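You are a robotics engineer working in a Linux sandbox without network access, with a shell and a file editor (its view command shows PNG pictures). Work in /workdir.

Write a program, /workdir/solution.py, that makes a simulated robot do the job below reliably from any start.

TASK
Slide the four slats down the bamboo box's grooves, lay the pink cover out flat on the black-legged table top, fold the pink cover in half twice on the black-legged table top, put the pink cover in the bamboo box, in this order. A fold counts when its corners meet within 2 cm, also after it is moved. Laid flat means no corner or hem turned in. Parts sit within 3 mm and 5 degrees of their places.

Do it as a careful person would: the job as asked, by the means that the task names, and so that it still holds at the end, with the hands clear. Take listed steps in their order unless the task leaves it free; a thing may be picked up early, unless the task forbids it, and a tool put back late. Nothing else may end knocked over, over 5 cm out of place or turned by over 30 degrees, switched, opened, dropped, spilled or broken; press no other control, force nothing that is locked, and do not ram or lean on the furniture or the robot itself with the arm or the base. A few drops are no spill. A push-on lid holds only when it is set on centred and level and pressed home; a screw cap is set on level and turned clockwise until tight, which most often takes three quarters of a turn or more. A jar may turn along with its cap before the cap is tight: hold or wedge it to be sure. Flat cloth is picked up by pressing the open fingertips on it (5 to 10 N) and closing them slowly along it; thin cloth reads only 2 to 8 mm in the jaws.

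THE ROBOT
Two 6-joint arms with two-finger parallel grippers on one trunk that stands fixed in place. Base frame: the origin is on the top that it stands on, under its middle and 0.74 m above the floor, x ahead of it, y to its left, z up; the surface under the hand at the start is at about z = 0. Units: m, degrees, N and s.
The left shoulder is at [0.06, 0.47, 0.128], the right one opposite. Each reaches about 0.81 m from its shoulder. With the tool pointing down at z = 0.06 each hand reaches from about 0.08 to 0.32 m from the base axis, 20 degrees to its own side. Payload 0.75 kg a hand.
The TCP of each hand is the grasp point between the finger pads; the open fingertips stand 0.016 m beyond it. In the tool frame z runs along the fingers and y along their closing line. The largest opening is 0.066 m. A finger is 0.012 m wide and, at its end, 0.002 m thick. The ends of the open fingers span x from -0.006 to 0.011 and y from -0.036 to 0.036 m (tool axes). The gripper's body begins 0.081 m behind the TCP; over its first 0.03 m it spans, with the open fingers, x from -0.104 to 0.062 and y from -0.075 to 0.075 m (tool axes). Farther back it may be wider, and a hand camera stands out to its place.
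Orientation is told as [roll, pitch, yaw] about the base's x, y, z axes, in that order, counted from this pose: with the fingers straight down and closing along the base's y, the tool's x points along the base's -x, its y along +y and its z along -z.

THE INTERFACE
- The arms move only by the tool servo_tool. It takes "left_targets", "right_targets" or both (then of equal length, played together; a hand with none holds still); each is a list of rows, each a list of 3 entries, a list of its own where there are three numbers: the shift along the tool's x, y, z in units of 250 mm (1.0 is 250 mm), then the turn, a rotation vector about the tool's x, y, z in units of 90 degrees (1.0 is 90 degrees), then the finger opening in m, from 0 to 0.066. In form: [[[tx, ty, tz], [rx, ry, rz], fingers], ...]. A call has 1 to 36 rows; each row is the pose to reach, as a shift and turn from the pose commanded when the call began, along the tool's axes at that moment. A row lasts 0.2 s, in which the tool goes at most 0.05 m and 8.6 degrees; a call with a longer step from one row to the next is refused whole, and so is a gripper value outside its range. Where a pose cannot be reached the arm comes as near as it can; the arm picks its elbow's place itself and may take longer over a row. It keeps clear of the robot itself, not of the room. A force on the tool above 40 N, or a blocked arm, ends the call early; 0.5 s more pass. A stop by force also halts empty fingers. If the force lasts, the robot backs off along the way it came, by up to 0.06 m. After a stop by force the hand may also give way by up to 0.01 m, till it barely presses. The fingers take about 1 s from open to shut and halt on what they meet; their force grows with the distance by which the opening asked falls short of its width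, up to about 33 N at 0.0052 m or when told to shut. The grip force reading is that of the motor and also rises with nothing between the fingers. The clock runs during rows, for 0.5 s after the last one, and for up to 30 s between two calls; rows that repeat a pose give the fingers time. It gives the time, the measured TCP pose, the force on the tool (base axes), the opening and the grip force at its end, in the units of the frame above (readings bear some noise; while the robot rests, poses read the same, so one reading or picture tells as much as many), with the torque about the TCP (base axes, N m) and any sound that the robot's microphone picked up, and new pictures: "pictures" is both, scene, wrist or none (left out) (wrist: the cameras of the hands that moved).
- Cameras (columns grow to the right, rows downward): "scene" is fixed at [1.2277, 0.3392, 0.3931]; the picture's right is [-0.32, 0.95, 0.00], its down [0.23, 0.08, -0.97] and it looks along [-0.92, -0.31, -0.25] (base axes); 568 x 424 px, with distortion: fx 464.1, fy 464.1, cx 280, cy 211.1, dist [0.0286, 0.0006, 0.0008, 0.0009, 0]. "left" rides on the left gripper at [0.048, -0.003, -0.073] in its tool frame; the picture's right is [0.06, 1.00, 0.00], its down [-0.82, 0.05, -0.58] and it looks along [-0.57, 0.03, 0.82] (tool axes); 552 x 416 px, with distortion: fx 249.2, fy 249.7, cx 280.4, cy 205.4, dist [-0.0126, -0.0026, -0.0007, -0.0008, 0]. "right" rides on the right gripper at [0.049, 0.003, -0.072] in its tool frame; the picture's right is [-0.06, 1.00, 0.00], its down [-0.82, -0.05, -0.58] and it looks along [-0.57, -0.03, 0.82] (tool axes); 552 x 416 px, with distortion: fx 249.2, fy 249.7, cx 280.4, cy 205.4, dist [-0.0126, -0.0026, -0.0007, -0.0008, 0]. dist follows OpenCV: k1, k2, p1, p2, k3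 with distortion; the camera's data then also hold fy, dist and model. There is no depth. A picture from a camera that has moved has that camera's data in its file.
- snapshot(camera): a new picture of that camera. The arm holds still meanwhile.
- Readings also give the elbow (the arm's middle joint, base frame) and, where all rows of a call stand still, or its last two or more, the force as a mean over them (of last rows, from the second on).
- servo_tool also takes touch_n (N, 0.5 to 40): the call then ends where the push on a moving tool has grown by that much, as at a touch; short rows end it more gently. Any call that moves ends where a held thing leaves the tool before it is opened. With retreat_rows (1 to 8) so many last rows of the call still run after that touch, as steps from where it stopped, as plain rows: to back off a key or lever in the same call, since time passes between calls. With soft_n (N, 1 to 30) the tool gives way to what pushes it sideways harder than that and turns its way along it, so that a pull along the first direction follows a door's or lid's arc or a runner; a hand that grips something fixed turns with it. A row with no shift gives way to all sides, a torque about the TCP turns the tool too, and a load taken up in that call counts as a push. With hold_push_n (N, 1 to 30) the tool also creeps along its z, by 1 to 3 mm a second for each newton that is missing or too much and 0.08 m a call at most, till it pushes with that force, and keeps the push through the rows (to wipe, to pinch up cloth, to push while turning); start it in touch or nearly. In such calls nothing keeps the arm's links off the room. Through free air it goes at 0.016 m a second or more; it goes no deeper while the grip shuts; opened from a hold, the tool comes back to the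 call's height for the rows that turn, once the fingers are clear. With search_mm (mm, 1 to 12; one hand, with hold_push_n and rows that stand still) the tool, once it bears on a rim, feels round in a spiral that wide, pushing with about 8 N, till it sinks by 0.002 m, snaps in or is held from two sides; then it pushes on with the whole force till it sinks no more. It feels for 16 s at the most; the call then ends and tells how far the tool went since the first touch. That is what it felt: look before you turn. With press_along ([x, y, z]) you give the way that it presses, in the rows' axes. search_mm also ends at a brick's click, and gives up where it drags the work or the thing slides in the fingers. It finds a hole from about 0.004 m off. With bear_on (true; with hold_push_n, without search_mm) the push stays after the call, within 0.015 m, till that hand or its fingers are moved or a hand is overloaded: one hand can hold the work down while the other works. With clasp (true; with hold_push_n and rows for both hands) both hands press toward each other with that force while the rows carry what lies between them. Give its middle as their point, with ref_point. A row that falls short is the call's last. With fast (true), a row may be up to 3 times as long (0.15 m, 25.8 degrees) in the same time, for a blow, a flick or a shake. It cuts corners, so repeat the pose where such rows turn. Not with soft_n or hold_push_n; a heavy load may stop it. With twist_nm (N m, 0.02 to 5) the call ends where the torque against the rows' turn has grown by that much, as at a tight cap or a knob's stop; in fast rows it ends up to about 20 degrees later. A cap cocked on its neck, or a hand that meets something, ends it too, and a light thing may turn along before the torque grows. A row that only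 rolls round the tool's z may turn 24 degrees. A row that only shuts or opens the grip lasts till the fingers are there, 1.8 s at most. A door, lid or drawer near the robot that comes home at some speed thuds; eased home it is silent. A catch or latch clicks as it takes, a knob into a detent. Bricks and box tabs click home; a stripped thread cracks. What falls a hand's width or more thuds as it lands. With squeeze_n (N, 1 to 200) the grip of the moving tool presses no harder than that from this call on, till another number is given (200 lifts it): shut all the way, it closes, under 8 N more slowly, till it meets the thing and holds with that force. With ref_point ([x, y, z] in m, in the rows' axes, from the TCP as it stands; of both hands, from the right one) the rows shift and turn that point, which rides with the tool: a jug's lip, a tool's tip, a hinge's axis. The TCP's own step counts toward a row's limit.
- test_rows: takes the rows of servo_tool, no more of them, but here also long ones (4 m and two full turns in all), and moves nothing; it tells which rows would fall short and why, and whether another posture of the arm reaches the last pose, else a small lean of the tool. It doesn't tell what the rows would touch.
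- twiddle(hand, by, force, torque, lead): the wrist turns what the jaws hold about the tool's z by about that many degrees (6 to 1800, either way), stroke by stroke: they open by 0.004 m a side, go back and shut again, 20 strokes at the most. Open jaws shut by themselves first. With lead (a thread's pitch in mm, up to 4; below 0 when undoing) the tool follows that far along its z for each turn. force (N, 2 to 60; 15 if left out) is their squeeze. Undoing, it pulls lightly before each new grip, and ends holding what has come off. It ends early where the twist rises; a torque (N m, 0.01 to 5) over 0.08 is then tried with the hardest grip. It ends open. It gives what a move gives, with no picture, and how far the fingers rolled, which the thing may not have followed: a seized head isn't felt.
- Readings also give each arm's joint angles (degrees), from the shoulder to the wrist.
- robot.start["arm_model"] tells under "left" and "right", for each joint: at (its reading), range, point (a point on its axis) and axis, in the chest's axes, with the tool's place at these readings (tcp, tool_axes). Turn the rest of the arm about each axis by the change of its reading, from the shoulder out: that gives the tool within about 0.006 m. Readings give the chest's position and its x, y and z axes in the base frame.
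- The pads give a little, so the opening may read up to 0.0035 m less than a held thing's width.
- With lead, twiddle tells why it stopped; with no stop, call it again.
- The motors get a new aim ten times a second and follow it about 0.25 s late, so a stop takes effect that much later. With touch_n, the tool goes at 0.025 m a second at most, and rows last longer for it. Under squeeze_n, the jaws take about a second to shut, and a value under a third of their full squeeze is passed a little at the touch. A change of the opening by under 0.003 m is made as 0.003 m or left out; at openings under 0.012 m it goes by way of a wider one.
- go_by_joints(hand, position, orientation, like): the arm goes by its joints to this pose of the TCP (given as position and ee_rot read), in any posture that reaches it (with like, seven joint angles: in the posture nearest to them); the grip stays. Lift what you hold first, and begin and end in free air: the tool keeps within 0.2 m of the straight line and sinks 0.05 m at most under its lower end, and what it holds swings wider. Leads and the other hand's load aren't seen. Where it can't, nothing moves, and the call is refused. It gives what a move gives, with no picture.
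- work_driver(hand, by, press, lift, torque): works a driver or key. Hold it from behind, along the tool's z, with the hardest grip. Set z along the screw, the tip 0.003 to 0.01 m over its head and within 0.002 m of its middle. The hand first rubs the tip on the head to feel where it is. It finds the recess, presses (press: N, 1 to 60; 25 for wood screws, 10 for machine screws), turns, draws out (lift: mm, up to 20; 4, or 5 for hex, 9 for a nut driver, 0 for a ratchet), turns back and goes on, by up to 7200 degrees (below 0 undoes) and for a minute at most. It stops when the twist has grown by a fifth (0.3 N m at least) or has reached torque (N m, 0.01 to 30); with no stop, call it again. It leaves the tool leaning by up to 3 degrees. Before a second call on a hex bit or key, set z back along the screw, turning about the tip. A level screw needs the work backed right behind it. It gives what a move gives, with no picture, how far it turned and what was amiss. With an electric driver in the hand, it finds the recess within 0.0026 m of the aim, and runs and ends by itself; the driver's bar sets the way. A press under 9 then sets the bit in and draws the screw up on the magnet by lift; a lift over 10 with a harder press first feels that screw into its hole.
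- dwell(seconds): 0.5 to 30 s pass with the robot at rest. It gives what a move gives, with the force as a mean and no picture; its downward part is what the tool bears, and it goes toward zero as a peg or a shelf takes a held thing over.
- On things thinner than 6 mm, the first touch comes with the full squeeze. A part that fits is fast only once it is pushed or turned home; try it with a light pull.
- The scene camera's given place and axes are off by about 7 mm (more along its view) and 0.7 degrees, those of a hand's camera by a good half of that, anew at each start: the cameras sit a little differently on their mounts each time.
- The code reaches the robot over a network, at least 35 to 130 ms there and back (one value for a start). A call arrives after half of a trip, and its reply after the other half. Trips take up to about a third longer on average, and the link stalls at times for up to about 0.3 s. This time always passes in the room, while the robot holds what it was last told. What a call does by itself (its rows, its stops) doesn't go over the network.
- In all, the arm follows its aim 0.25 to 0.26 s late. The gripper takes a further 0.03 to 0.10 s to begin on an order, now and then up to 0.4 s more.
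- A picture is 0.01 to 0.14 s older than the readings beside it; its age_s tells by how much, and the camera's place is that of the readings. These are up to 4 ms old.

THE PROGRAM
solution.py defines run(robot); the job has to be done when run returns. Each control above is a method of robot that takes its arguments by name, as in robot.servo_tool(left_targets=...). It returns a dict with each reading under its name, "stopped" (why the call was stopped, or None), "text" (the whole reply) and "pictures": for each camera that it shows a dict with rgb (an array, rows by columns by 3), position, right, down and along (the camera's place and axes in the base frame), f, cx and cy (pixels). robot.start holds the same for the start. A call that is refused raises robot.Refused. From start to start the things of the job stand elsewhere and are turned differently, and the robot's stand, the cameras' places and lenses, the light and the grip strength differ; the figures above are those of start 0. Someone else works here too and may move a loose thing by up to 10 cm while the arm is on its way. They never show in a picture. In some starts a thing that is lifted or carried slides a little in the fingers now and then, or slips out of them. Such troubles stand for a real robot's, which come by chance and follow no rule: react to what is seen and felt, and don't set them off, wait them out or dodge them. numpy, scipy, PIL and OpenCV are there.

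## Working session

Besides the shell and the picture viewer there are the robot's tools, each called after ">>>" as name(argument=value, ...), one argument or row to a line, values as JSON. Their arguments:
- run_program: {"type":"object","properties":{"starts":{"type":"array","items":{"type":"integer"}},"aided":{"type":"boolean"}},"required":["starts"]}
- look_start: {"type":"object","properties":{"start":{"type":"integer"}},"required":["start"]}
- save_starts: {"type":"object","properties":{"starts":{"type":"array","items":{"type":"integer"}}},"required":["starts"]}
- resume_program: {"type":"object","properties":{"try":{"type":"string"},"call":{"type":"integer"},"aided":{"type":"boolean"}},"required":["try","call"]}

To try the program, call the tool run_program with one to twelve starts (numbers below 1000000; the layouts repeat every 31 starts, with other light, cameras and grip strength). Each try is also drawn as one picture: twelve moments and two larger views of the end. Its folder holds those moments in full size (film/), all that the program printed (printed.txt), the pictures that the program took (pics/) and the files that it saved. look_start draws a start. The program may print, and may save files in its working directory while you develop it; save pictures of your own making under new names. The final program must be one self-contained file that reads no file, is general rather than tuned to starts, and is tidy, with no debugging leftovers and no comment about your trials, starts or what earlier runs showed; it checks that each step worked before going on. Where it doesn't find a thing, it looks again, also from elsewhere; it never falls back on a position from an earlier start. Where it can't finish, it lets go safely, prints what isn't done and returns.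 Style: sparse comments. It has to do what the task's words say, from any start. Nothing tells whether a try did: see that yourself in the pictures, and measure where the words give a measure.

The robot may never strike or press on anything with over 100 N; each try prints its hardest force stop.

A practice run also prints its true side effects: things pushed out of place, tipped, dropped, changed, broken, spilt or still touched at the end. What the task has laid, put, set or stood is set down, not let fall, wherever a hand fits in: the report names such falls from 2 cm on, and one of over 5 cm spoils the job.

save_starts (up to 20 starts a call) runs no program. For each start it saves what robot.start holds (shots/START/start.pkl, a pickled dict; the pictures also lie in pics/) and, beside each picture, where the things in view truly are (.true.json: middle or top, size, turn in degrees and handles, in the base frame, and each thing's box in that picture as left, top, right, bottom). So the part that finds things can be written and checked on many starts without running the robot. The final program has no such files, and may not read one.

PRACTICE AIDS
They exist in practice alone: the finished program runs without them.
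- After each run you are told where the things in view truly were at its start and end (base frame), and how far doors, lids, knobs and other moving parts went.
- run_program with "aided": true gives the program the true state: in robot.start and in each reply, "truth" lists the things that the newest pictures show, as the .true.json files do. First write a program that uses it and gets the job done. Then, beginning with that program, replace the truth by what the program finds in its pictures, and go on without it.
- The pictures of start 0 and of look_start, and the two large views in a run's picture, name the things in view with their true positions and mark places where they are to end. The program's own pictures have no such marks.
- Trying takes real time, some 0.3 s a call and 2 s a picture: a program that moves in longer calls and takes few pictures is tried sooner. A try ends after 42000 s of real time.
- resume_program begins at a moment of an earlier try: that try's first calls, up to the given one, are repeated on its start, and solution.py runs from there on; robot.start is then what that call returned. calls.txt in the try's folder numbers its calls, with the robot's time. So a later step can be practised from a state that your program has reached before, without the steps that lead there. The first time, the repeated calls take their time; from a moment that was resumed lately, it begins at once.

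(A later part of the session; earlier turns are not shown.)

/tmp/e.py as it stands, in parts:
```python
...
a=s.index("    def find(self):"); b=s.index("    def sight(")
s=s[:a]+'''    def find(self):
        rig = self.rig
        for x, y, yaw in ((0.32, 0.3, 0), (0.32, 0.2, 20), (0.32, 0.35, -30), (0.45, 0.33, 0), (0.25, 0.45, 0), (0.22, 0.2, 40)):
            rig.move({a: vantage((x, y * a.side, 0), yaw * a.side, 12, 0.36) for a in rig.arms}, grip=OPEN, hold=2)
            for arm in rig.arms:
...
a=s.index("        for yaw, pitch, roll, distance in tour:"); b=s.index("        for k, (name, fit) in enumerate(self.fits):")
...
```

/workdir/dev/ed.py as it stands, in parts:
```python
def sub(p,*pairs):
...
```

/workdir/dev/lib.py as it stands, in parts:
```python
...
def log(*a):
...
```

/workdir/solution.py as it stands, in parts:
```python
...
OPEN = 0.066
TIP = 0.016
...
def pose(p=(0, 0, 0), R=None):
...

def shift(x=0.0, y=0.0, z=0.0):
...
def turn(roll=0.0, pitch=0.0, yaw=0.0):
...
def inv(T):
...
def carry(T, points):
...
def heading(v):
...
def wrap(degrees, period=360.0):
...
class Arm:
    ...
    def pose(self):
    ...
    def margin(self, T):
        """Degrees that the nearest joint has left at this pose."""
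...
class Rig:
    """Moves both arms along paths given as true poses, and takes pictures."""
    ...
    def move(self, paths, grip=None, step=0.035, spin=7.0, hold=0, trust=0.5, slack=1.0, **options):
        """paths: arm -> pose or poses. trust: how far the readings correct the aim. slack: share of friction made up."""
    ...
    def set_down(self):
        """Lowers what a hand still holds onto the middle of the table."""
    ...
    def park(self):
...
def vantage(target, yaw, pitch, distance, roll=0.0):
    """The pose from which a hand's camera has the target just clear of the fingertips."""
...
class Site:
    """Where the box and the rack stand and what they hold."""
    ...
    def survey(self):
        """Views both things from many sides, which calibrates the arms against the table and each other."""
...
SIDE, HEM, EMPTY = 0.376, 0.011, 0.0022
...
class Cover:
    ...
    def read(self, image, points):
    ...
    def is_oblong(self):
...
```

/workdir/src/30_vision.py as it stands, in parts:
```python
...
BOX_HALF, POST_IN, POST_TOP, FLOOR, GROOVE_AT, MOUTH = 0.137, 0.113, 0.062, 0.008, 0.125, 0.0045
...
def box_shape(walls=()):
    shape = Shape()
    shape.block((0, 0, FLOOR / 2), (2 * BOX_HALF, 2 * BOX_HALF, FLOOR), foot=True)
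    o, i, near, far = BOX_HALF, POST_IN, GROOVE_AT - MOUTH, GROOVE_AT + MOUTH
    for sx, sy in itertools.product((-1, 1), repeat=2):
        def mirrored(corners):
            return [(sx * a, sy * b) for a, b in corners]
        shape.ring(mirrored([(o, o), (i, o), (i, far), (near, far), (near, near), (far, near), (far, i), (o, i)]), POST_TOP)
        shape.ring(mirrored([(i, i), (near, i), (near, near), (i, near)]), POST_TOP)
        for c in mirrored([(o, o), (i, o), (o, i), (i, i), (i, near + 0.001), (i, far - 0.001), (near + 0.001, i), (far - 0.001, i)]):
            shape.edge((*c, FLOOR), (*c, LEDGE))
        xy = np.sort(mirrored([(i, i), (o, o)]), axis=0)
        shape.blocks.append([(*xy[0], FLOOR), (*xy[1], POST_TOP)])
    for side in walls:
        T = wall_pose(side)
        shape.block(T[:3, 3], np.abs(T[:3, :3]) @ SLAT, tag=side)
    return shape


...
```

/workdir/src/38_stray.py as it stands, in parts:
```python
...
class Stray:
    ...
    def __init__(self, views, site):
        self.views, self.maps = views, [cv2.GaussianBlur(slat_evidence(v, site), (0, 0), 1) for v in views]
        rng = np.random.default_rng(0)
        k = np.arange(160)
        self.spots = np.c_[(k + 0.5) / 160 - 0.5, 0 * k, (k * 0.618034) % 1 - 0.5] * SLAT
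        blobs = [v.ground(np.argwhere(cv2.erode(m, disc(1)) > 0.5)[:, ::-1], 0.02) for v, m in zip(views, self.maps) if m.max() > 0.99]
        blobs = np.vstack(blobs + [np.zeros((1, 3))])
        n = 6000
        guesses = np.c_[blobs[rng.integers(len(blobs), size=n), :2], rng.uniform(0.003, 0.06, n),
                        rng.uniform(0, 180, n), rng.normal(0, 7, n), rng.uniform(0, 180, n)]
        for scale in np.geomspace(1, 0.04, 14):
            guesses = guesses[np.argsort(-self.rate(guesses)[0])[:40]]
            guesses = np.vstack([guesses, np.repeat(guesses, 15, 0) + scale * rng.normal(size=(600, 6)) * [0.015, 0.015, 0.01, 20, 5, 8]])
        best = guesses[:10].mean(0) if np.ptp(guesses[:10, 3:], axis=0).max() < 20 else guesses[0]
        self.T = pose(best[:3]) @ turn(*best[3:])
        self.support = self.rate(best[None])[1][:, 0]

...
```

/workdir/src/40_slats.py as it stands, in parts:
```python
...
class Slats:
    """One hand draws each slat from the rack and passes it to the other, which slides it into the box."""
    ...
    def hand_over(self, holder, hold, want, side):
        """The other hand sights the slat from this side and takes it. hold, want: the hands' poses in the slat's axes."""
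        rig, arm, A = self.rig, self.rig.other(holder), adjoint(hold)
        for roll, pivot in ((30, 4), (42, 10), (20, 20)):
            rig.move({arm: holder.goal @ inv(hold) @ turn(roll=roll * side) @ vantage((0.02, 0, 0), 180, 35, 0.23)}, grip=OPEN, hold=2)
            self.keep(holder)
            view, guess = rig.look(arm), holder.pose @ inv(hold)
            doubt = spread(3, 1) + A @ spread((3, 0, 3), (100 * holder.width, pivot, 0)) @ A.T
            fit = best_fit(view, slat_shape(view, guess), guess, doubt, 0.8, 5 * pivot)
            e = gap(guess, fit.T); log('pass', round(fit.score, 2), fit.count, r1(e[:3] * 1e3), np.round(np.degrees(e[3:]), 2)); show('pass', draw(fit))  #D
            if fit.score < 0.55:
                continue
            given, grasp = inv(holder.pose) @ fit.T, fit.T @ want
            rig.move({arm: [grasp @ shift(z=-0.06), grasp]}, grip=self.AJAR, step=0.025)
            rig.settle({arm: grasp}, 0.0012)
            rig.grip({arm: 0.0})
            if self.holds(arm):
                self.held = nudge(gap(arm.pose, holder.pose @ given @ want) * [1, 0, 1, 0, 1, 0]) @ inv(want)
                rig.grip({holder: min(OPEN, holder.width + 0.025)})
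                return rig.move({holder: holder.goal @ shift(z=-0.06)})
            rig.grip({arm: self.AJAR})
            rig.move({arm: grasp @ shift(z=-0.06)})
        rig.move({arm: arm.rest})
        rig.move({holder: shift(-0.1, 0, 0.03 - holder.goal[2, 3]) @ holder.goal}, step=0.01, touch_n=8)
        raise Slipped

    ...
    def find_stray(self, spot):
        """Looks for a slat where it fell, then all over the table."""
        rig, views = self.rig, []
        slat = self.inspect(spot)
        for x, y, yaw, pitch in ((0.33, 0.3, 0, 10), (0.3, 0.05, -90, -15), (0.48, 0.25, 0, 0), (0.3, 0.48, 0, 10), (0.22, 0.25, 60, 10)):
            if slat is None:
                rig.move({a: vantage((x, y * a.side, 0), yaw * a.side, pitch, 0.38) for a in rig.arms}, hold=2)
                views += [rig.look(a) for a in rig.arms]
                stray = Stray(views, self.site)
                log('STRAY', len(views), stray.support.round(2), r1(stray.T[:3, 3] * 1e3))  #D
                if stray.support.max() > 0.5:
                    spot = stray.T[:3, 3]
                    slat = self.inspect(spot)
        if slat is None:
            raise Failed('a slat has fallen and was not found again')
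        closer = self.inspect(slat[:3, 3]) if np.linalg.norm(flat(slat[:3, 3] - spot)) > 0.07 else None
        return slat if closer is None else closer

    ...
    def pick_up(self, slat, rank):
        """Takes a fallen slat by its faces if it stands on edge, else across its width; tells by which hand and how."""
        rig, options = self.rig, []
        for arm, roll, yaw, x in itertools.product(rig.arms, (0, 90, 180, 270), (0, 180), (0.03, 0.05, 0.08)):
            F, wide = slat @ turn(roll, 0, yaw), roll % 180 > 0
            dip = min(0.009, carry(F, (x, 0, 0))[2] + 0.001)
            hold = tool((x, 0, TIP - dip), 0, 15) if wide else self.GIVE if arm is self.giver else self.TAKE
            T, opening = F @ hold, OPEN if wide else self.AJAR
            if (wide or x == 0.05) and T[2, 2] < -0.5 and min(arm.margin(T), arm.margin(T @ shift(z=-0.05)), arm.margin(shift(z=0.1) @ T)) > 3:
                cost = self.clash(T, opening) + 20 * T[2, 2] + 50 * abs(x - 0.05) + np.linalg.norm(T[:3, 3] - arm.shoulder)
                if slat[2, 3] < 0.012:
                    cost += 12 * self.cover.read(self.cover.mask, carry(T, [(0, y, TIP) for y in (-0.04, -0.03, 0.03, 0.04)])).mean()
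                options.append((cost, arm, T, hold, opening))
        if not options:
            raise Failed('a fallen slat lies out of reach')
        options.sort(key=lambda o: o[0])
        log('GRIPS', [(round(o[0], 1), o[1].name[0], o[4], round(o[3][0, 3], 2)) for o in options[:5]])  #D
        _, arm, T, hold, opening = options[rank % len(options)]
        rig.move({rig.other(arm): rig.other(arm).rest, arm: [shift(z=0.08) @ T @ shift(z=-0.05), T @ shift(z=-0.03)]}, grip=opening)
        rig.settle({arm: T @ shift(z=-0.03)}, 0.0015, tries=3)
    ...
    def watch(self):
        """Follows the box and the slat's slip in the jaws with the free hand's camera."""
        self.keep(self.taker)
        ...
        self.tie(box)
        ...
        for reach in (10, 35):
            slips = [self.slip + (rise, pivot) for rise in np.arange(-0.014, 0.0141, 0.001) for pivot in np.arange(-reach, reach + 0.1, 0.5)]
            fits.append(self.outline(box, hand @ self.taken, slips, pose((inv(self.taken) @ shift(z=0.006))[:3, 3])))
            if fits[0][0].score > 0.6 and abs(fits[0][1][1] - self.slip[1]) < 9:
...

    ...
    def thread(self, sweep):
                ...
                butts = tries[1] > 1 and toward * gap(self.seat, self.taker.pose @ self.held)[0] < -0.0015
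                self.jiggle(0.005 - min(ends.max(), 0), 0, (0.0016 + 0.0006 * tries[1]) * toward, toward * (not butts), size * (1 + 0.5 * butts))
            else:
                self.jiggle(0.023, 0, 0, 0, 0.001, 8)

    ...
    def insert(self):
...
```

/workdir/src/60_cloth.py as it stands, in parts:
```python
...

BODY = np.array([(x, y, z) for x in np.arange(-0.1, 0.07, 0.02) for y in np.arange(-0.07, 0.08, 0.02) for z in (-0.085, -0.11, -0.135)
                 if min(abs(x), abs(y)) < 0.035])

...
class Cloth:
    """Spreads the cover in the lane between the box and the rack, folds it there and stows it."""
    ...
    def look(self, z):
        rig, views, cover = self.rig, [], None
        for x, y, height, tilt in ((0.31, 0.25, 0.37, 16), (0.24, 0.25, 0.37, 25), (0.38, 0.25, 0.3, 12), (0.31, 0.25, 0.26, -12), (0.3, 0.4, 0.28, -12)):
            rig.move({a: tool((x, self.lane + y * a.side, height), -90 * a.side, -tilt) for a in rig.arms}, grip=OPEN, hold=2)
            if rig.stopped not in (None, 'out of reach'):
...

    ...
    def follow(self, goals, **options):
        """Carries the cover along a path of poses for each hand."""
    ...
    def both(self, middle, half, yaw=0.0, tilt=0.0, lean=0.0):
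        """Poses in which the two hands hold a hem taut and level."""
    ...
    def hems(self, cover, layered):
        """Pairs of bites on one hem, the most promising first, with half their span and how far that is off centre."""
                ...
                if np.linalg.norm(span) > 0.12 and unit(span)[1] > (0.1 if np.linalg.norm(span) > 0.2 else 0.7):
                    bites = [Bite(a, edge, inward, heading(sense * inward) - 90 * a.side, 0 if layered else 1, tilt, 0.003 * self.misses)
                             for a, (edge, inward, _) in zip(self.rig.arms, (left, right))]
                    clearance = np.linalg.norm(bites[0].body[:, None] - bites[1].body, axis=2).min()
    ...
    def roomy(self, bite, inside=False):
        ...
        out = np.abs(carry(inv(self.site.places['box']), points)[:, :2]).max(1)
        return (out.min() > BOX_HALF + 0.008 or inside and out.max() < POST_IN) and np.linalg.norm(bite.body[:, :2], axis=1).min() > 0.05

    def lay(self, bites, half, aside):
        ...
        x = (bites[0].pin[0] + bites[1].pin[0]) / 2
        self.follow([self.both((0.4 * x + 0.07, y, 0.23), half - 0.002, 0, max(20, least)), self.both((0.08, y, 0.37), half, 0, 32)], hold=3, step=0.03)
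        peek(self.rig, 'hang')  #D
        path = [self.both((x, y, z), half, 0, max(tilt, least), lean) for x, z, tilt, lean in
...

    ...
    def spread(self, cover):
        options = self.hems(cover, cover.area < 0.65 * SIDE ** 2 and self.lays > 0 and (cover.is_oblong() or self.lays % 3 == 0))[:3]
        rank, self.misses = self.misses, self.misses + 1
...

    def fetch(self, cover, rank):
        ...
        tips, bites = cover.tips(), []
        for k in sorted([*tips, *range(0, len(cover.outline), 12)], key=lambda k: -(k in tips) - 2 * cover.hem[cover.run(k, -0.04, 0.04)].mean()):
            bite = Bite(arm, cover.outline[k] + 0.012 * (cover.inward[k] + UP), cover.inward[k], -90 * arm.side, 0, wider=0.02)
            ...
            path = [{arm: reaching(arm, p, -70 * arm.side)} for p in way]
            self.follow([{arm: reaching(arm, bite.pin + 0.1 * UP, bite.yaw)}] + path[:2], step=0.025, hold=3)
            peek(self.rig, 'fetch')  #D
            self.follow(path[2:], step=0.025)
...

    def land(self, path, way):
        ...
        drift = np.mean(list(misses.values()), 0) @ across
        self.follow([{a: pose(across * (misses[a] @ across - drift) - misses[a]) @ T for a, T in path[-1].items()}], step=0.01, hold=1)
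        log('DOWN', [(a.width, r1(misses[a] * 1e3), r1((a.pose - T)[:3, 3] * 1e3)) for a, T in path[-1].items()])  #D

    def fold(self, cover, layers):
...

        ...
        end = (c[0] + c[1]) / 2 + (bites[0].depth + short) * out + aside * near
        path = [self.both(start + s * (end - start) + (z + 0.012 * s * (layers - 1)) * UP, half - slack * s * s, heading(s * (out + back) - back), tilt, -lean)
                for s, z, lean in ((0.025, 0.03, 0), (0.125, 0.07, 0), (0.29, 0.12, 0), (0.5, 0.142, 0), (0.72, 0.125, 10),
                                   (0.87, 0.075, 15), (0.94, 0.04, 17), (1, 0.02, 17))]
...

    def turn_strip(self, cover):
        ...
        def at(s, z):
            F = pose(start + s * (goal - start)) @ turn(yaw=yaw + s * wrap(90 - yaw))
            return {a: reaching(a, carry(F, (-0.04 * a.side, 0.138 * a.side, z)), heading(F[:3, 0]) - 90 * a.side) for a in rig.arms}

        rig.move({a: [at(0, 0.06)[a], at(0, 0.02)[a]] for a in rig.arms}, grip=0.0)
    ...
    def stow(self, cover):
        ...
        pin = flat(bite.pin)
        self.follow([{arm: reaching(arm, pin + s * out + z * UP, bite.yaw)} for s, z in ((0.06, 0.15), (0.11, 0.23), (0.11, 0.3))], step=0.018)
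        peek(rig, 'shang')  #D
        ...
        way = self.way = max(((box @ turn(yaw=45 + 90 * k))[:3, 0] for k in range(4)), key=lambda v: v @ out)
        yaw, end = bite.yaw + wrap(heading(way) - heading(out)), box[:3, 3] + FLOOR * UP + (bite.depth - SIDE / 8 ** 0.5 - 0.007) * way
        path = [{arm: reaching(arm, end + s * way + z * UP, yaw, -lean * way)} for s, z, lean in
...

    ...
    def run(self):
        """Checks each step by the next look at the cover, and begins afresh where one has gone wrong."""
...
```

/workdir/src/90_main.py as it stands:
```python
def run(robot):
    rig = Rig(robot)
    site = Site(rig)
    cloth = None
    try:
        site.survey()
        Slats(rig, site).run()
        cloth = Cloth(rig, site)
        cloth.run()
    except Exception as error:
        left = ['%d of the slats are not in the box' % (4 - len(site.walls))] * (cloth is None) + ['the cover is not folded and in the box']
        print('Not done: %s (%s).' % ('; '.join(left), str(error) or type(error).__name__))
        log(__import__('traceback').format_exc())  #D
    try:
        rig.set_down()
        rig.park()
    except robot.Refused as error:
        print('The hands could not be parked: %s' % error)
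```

```bash
cd /workdir && cp solution.py /tmp/before.py && cat > /tmp/t.py <<'EOF'
import sys
sys.path.insert(0,'dev')
from ed import sub
sub('30_vision.py',
 ("(i, i), (i, near + 0.001), (i, far - 0.001), (near + 0.001, i), (far - 0.001, i)]):", "(i, i), (i, near + 0.001), (i, far - 0.001),\n                           (near + 0.001, i), (far - 0.001, i)]):"))
sub('38_stray.py',
 ("0.02) for v, m in zip(views, self.maps) if m.max() > 0.99]", "0.02)\n                 for v, m in zip(views, self.maps) if m.max() > 0.99]"),
 ("            guesses = np.vstack([guesses, np.repeat(guesses, 15, 0) + scale * rng.normal(size=(600, 6)) * [0.015, 0.015, 0.01, 20, 5, 8]])",
  "            scatter = scale * rng.normal(size=(600, 6)) * [0.015, 0.015, 0.01, 20, 5, 8]\n            guesses = np.vstack([guesses, np.repeat(guesses, 15, 0) + scatter])"))
sub('40_slats.py',
 ("            rig.move({arm: holder.goal @ inv(hold) @ turn(roll=roll * side) @ vantage((0.02, 0, 0), 180, 35, 0.23)}, grip=OPEN, hold=2)",
  "            eye = holder.goal @ inv(hold) @ turn(roll=roll * side) @ vantage((0.02, 0, 0), 180, 35, 0.23)\n            rig.move({arm: eye}, grip=OPEN, hold=2)"),
 ("(0.48, 0.25, 0, 0), (0.3, 0.48, 0, 10), (0.22, 0.25, 60, 10)):", "(0.48, 0.25, 0, 0),\n                                 (0.3, 0.48, 0, 10), (0.22, 0.25, 60, 10)):"),
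 ("            if (wide or x == 0.05) and T[2, 2] < -0.5 and min(arm.margin(T), arm.margin(T @ shift(z=-0.05)), arm.margin(shift(z=0.1) @ T)) > 3:",
  "            margin = min(map(arm.margin, (T, T @ shift(z=-0.05), shift(z=0.1) @ T)))\n            if (wide or x == 0.05) and T[2, 2] < -0.5 and margin > 3:"),
 ("                    cost += 12 * self.cover.read(self.cover.mask, carry(T, [(0, y, TIP) for y in (-0.04, -0.03, 0.03, 0.04)])).mean()",
  "                    tips = carry(T, [(0, y, TIP) for y in (-0.04, -0.03, 0.03, 0.04)])\n                    cost += 12 * self.cover.read(self.cover.mask, tips).mean()"),
 ("for rise in np.arange(-0.014, 0.0141, 0.001) for pivot in", "for rise in np.arange(-0.014, 0.0141, 0.001)\n                     for pivot in"),
 ("(0.0016 + 0.0006 * tries[1]) * toward, toward * (not butts), size", "(0.0016 + 0.0006 * tries[1]) * toward,\n                            toward * (not butts), size"))
sub('60_cloth.py',
 ("for y in np.arange(-0.07, 0.08, 0.02) for z in (-0.085, -0.11, -0.135)\n                 if", "for y in np.arange(-0.07, 0.08, 0.02)\n                 for z in (-0.085, -0.11, -0.135) if"),
 ("(0.38, 0.25, 0.3, 12), (0.31, 0.25, 0.26, -12),", "(0.38, 0.25, 0.3, 12),\n                                   (0.31, 0.25, 0.26, -12),"),
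 ("0 if layered else 1, tilt, 0.003 * self.misses)\n                             for a,", "0 if layered else 1, tilt,\n                                  0.003 * self.misses) for a,"),
 ("        return (out.min() > BOX_HALF + 0.008 or inside and out.max() < POST_IN) and np.linalg.norm(bite.body[:, :2], axis=1).min() > 0.05",
  "        clear = out.min() > BOX_HALF + 0.008 or inside and out.max() < POST_IN\n        return clear and np.linalg.norm(bite.body[:, :2], axis=1).min() > 0.05"),
 ("max(20, least)), self.both((0.08, y, 0.37)", "max(20, least)),\n                     self.both((0.08, y, 0.37)"),
 ("        options = self.hems(cover, cover.area < 0.65 * SIDE ** 2 and self.lays > 0 and (cover.is_oblong() or self.lays % 3 == 0))[:3]",
  "        layered = cover.area < 0.65 * SIDE ** 2 and self.lays > 0 and (cover.is_oblong() or self.lays % 3 == 0)\n        options = self.hems(cover, layered)[:3]"),
 ("        for k in sorted([*tips, *range(0, len(cover.outline), 12)], key=lambda k:", "        places = [*tips, *range(0, len(cover.outline), 12)]\n        for k in sorted(places, key=lambda k:"),
 ("        self.follow([{a: pose(across * (misses[a] @ across - drift) - misses[a]) @ T for a, T in path[-1].items()}], step=0.01, hold=1)",
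  "        last = {a: pose(across * (misses[a] @ across - drift) - misses[a]) @ T for a, T in path[-1].items()}\n        self.follow([last], step=0.01, hold=1)"),
 ("half - slack * s * s, heading(s * (out + back) - back), tilt, -lean)", "half - slack * s * s,\n                          heading(s * (out + back) - back), tilt, -lean)"),
 ("heading(F[:3, 0]) - 90 * a.side) for a in rig.arms}", "heading(F[:3, 0]) - 90 * a.side)\n                    for a in rig.arms}"),
 ("bite.yaw)} for s, z in ((0.06, 0.15),", "bite.yaw)}\n                     for s, z in ((0.06, 0.15),"),
 ("        yaw, end = bite.yaw + wrap(heading(way) - heading(out)), box[:3, 3] + FLOOR", "        yaw = bite.yaw + wrap(heading(way) - heading(out))\n        end = box[:3, 3] + FLOOR"))
open('src/90_main.py','w').write('''def run(robot):
    rig = Rig(robot)
    site = Site(rig)
    try:
        site.survey()
        Slats(rig, site).run()
        Cloth(rig, site).run()
    except Exception as error:
        undone = ['the cover is not folded and in the box']
        if len(site.walls) < 4:
            undone.insert(0, '%d of the slats are not in the box' % (4 - len(site.walls)))
        print('Not done: %s (%s).' % ('; '.join(undone), str(error) or type(error).__name__))
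        log(__import__('traceback').format_exc())  #D
    try:
        rig.set_down()
        rig.park()
    except robot.Refused as error:
        print('The hands could not be parked: %s' % error)
''')
s=open('src/60_cloth.py').read()
if not s.endswith('\n\n\n'):
    open('src/60_cloth.py','w').write(s.rstrip('\n')+'\n\n\n')
EOF
python3 /tmp/t.py && dev/build.sh final && python3 dev/lint.py && diff /tmp/before.py solution.py | head -150; tail -30 solution.py
```

```text
unused top ['run']
undefined top x
undefined top y
undefined top z
unused attrs set()
long lines []
448c448,449
<         for c in mirrored([(o, o), (i, o), (o, i), (i, i), (i, near + 0.001), (i, far - 0.001), (near + 0.001, i), (far - 0.001, i)]):
---
>         for c in mirrored([(o, o), (i, o), (o, i), (i, i), (i, near + 0.001), (i, far - 0.001),
>                            (near + 0.001, i), (far - 0.001, i)]):
770c771,772
<         blobs = [v.ground(np.argwhere(cv2.erode(m, disc(1)) > 0.5)[:, ::-1], 0.02) for v, m in zip(views, self.maps) if m.max() > 0.99]
---
>         blobs = [v.ground(np.argwhere(cv2.erode(m, disc(1)) > 0.5)[:, ::-1], 0.02)
>                  for v, m in zip(views, self.maps) if m.max() > 0.99]
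777c779,780
<             guesses = np.vstack([guesses, np.repeat(guesses, 15, 0) + scale * rng.normal(size=(600, 6)) * [0.015, 0.015, 0.01, 20, 5, 8]])
---
>             scatter = scale * rng.normal(size=(600, 6)) * [0.015, 0.015, 0.01, 20, 5, 8]
>             guesses = np.vstack([guesses, np.repeat(guesses, 15, 0) + scatter])
879c882,883
<             rig.move({arm: holder.goal @ inv(hold) @ turn(roll=roll * side) @ vantage((0.02, 0, 0), 180, 35, 0.23)}, grip=OPEN, hold=2)
---
>             eye = holder.goal @ inv(hold) @ turn(roll=roll * side) @ vantage((0.02, 0, 0), 180, 35, 0.23)
>             rig.move({arm: eye}, grip=OPEN, hold=2)
929c933,934
<         for x, y, yaw, pitch in ((0.33, 0.3, 0, 10), (0.3, 0.05, -90, -15), (0.48, 0.25, 0, 0), (0.3, 0.48, 0, 10), (0.22, 0.25, 60, 10)):
---
>         for x, y, yaw, pitch in ((0.33, 0.3, 0, 10), (0.3, 0.05, -90, -15), (0.48, 0.25, 0, 0),
>                                  (0.3, 0.48, 0, 10), (0.22, 0.25, 60, 10)):
962c967,968
<             if (wide or x == 0.05) and T[2, 2] < -0.5 and min(arm.margin(T), arm.margin(T @ shift(z=-0.05)), arm.margin(shift(z=0.1) @ T)) > 3:
---
>             margin = min(map(arm.margin, (T, T @ shift(z=-0.05), shift(z=0.1) @ T)))
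>             if (wide or x == 0.05) and T[2, 2] < -0.5 and margin > 3:
965c971,972
<                     cost += 12 * self.cover.read(self.cover.mask, carry(T, [(0, y, TIP) for y in (-0.04, -0.03, 0.03, 0.04)])).mean()
---
>                     tips = carry(T, [(0, y, TIP) for y in (-0.04, -0.03, 0.03, 0.04)])
>                     cost += 12 * self.cover.read(self.cover.mask, tips).mean()
1060c1067,1068
<             slips = [self.slip + (rise, pivot) for rise in np.arange(-0.014, 0.0141, 0.001) for pivot in np.arange(-reach, reach + 0.1, 0.5)]
---
>             slips = [self.slip + (rise, pivot) for rise in np.arange(-0.014, 0.0141, 0.001)
>                      for pivot in np.arange(-reach, reach + 0.1, 0.5)]
1105c1113,1114
<                 self.jiggle(0.005 - min(ends.max(), 0), 0, (0.0016 + 0.0006 * tries[1]) * toward, toward * (not butts), size * (1 + 0.5 * butts))
---
>                 self.jiggle(0.005 - min(ends.max(), 0), 0, (0.0016 + 0.0006 * tries[1]) * toward,
>                             toward * (not butts), size * (1 + 0.5 * butts))
1321,1322c1330,1331
< BODY = np.array([(x, y, z) for x in np.arange(-0.1, 0.07, 0.02) for y in np.arange(-0.07, 0.08, 0.02) for z in (-0.085, -0.11, -0.135)
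<                  if min(abs(x), abs(y)) < 0.035])
---
> BODY = np.array([(x, y, z) for x in np.arange(-0.1, 0.07, 0.02) for y in np.arange(-0.07, 0.08, 0.02)
>                  for z in (-0.085, -0.11, -0.135) if min(abs(x), abs(y)) < 0.035])
1389c1398,1399
<         for x, y, height, tilt in ((0.31, 0.25, 0.37, 16), (0.24, 0.25, 0.37, 25), (0.38, 0.25, 0.3, 12), (0.31, 0.25, 0.26, -12), (0.3, 0.4, 0.28, -12)):
---
>         for x, y, height, tilt in ((0.31, 0.25, 0.37, 16), (0.24, 0.25, 0.37, 25), (0.38, 0.25, 0.3, 12),
>                                    (0.31, 0.25, 0.26, -12), (0.3, 0.4, 0.28, -12)):
1489,1490c1499,1500
<                     bites = [Bite(a, edge, inward, heading(sense * inward) - 90 * a.side, 0 if layered else 1, tilt, 0.003 * self.misses)
<                              for a, (edge, inward, _) in zip(self.rig.arms, (left, right))]
---
>                     bites = [Bite(a, edge, inward, heading(sense * inward) - 90 * a.side, 0 if layered else 1, tilt,
>                                   0.003 * self.misses) for a, (edge, inward, _) in zip(self.rig.arms, (left, right))]
1503c1513,1514
<         return (out.min() > BOX_HALF + 0.008 or inside and out.max() < POST_IN) and np.linalg.norm(bite.body[:, :2], axis=1).min() > 0.05
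---
>         clear = out.min() > BOX_HALF + 0.008 or inside and out.max() < POST_IN
>         return clear and np.linalg.norm(bite.body[:, :2], axis=1).min() > 0.05
1510c1521,1522
<         self.follow([self.both((0.4 * x + 0.07, y, 0.23), half - 0.002, 0, max(20, least)), self.both((0.08, y, 0.37), half, 0, 32)], hold=3, step=0.03)
---
>         self.follow([self.both((0.4 * x + 0.07, y, 0.23), half - 0.002, 0, max(20, least)),
>                      self.both((0.08, y, 0.37), half, 0, 32)], hold=3, step=0.03)
1544c1556,1557
<         options = self.hems(cover, cover.area < 0.65 * SIDE ** 2 and self.lays > 0 and (cover.is_oblong() or self.lays % 3 == 0))[:3]
---
>         layered = cover.area < 0.65 * SIDE ** 2 and self.lays > 0 and (cover.is_oblong() or self.lays % 3 == 0)
>         options = self.hems(cover, layered)[:3]
1558c1571,1572
<         for k in sorted([*tips, *range(0, len(cover.outline), 12)], key=lambda k: -(k in tips) - 2 * cover.hem[cover.run(k, -0.04, 0.04)].mean()):
---
>         places = [*tips, *range(0, len(cover.outline), 12)]
>         for k in sorted(places, key=lambda k: -(k in tips) - 2 * cover.hem[cover.run(k, -0.04, 0.04)].mean()):
1581c1595,1596
<         self.follow([{a: pose(across * (misses[a] @ across - drift) - misses[a]) @ T for a, T in path[-1].items()}], step=0.01, hold=1)
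---
>         last = {a: pose(across * (misses[a] @ across - drift) - misses[a]) @ T for a, T in path[-1].items()}
>         self.follow([last], step=0.01, hold=1)
1597c1612,1613
<         path = [self.both(start + s * (end - start) + (z + 0.012 * s * (layers - 1)) * UP, half - slack * s * s, heading(s * (out + back) - back), tilt, -lean)
---
>         path = [self.both(start + s * (end - start) + (z + 0.012 * s * (layers - 1)) * UP, half - slack * s * s,
>                           heading(s * (out + back) - back), tilt, -lean)
1613c1629,1630
<             return {a: reaching(a, carry(F, (-0.04 * a.side, 0.138 * a.side, z)), heading(F[:3, 0]) - 90 * a.side) for a in rig.arms}
---
>             return {a: reaching(a, carry(F, (-0.04 * a.side, 0.138 * a.side, z)), heading(F[:3, 0]) - 90 * a.side)
>                     for a in rig.arms}
1630c1647,1648
<         self.follow([{arm: reaching(arm, pin + s * out + z * UP, bite.yaw)} for s, z in ((0.06, 0.15), (0.11, 0.23), (0.11, 0.3))], step=0.018)
---
>         self.follow([{arm: reaching(arm, pin + s * out + z * UP, bite.yaw)}
>                      for s, z in ((0.06, 0.15), (0.11, 0.23), (0.11, 0.3))], step=0.018)
1633c1651,1652
<         yaw, end = bite.yaw + wrap(heading(way) - heading(out)), box[:3, 3] + FLOOR * UP + (bite.depth - SIDE / 8 ** 0.5 - 0.007) * way
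---
>         yaw = bite.yaw + wrap(heading(way) - heading(out))
>         end = box[:3, 3] + FLOOR * UP + (bite.depth - SIDE / 8 ** 0.5 - 0.007) * way
1686a1706,1707
> 
> 
1690d1710
<     cloth = None
1694,1695c1714
<         cloth = Cloth(rig, site)
<         cloth.run()
---
>         Cloth(rig, site).run()
1697,1698c1716,1719
<         left = ['%d of the slats are not in the box' % (4 - len(site.walls))] * (cloth is None) + ['the cover is not folded and in the box']
<         print('Not done: %s (%s).' % ('; '.join(left), str(error) or type(error).__name__))
---
>         undone = ['the cover is not folded and in the box']
>         if len(site.walls) < 4:
>             undone.insert(0, '%d of the slats are not in the box' % (4 - len(site.walls)))
>         print('Not done: %s (%s).' % ('; '.join(undone), str(error) or type(error).__name__))
                elif folds < 2:
                    if self.fold(cover, folds + 1):
                        folds, before = folds + 1, cover
                elif self.stow(cover):
                    if self.is_stowed():
                        return
                    folds, self.limit = 0, self.limit + 0.0003
            except Slipped:
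                self.put_down()
                folds = 0
        raise Failed('the cover would not fold')


def run(robot):
    rig = Rig(robot)
    site = Site(rig)
    try:
        site.survey()
        Slats(rig, site).run()
        Cloth(rig, site).run()
    except Exception as error:
        undone = ['the cover is not folded and in the box']
        if len(site.walls) < 4:
            undone.insert(0, '%d of the slats are not in the box' % (4 - len(site.walls)))
        print('Not done: %s (%s).' % ('; '.join(undone), str(error) or type(error).__name__))
    try:
        rig.set_down()
        rig.park()
    except robot.Refused as error:
        print('The hands could not be parked: %s' % error)
```

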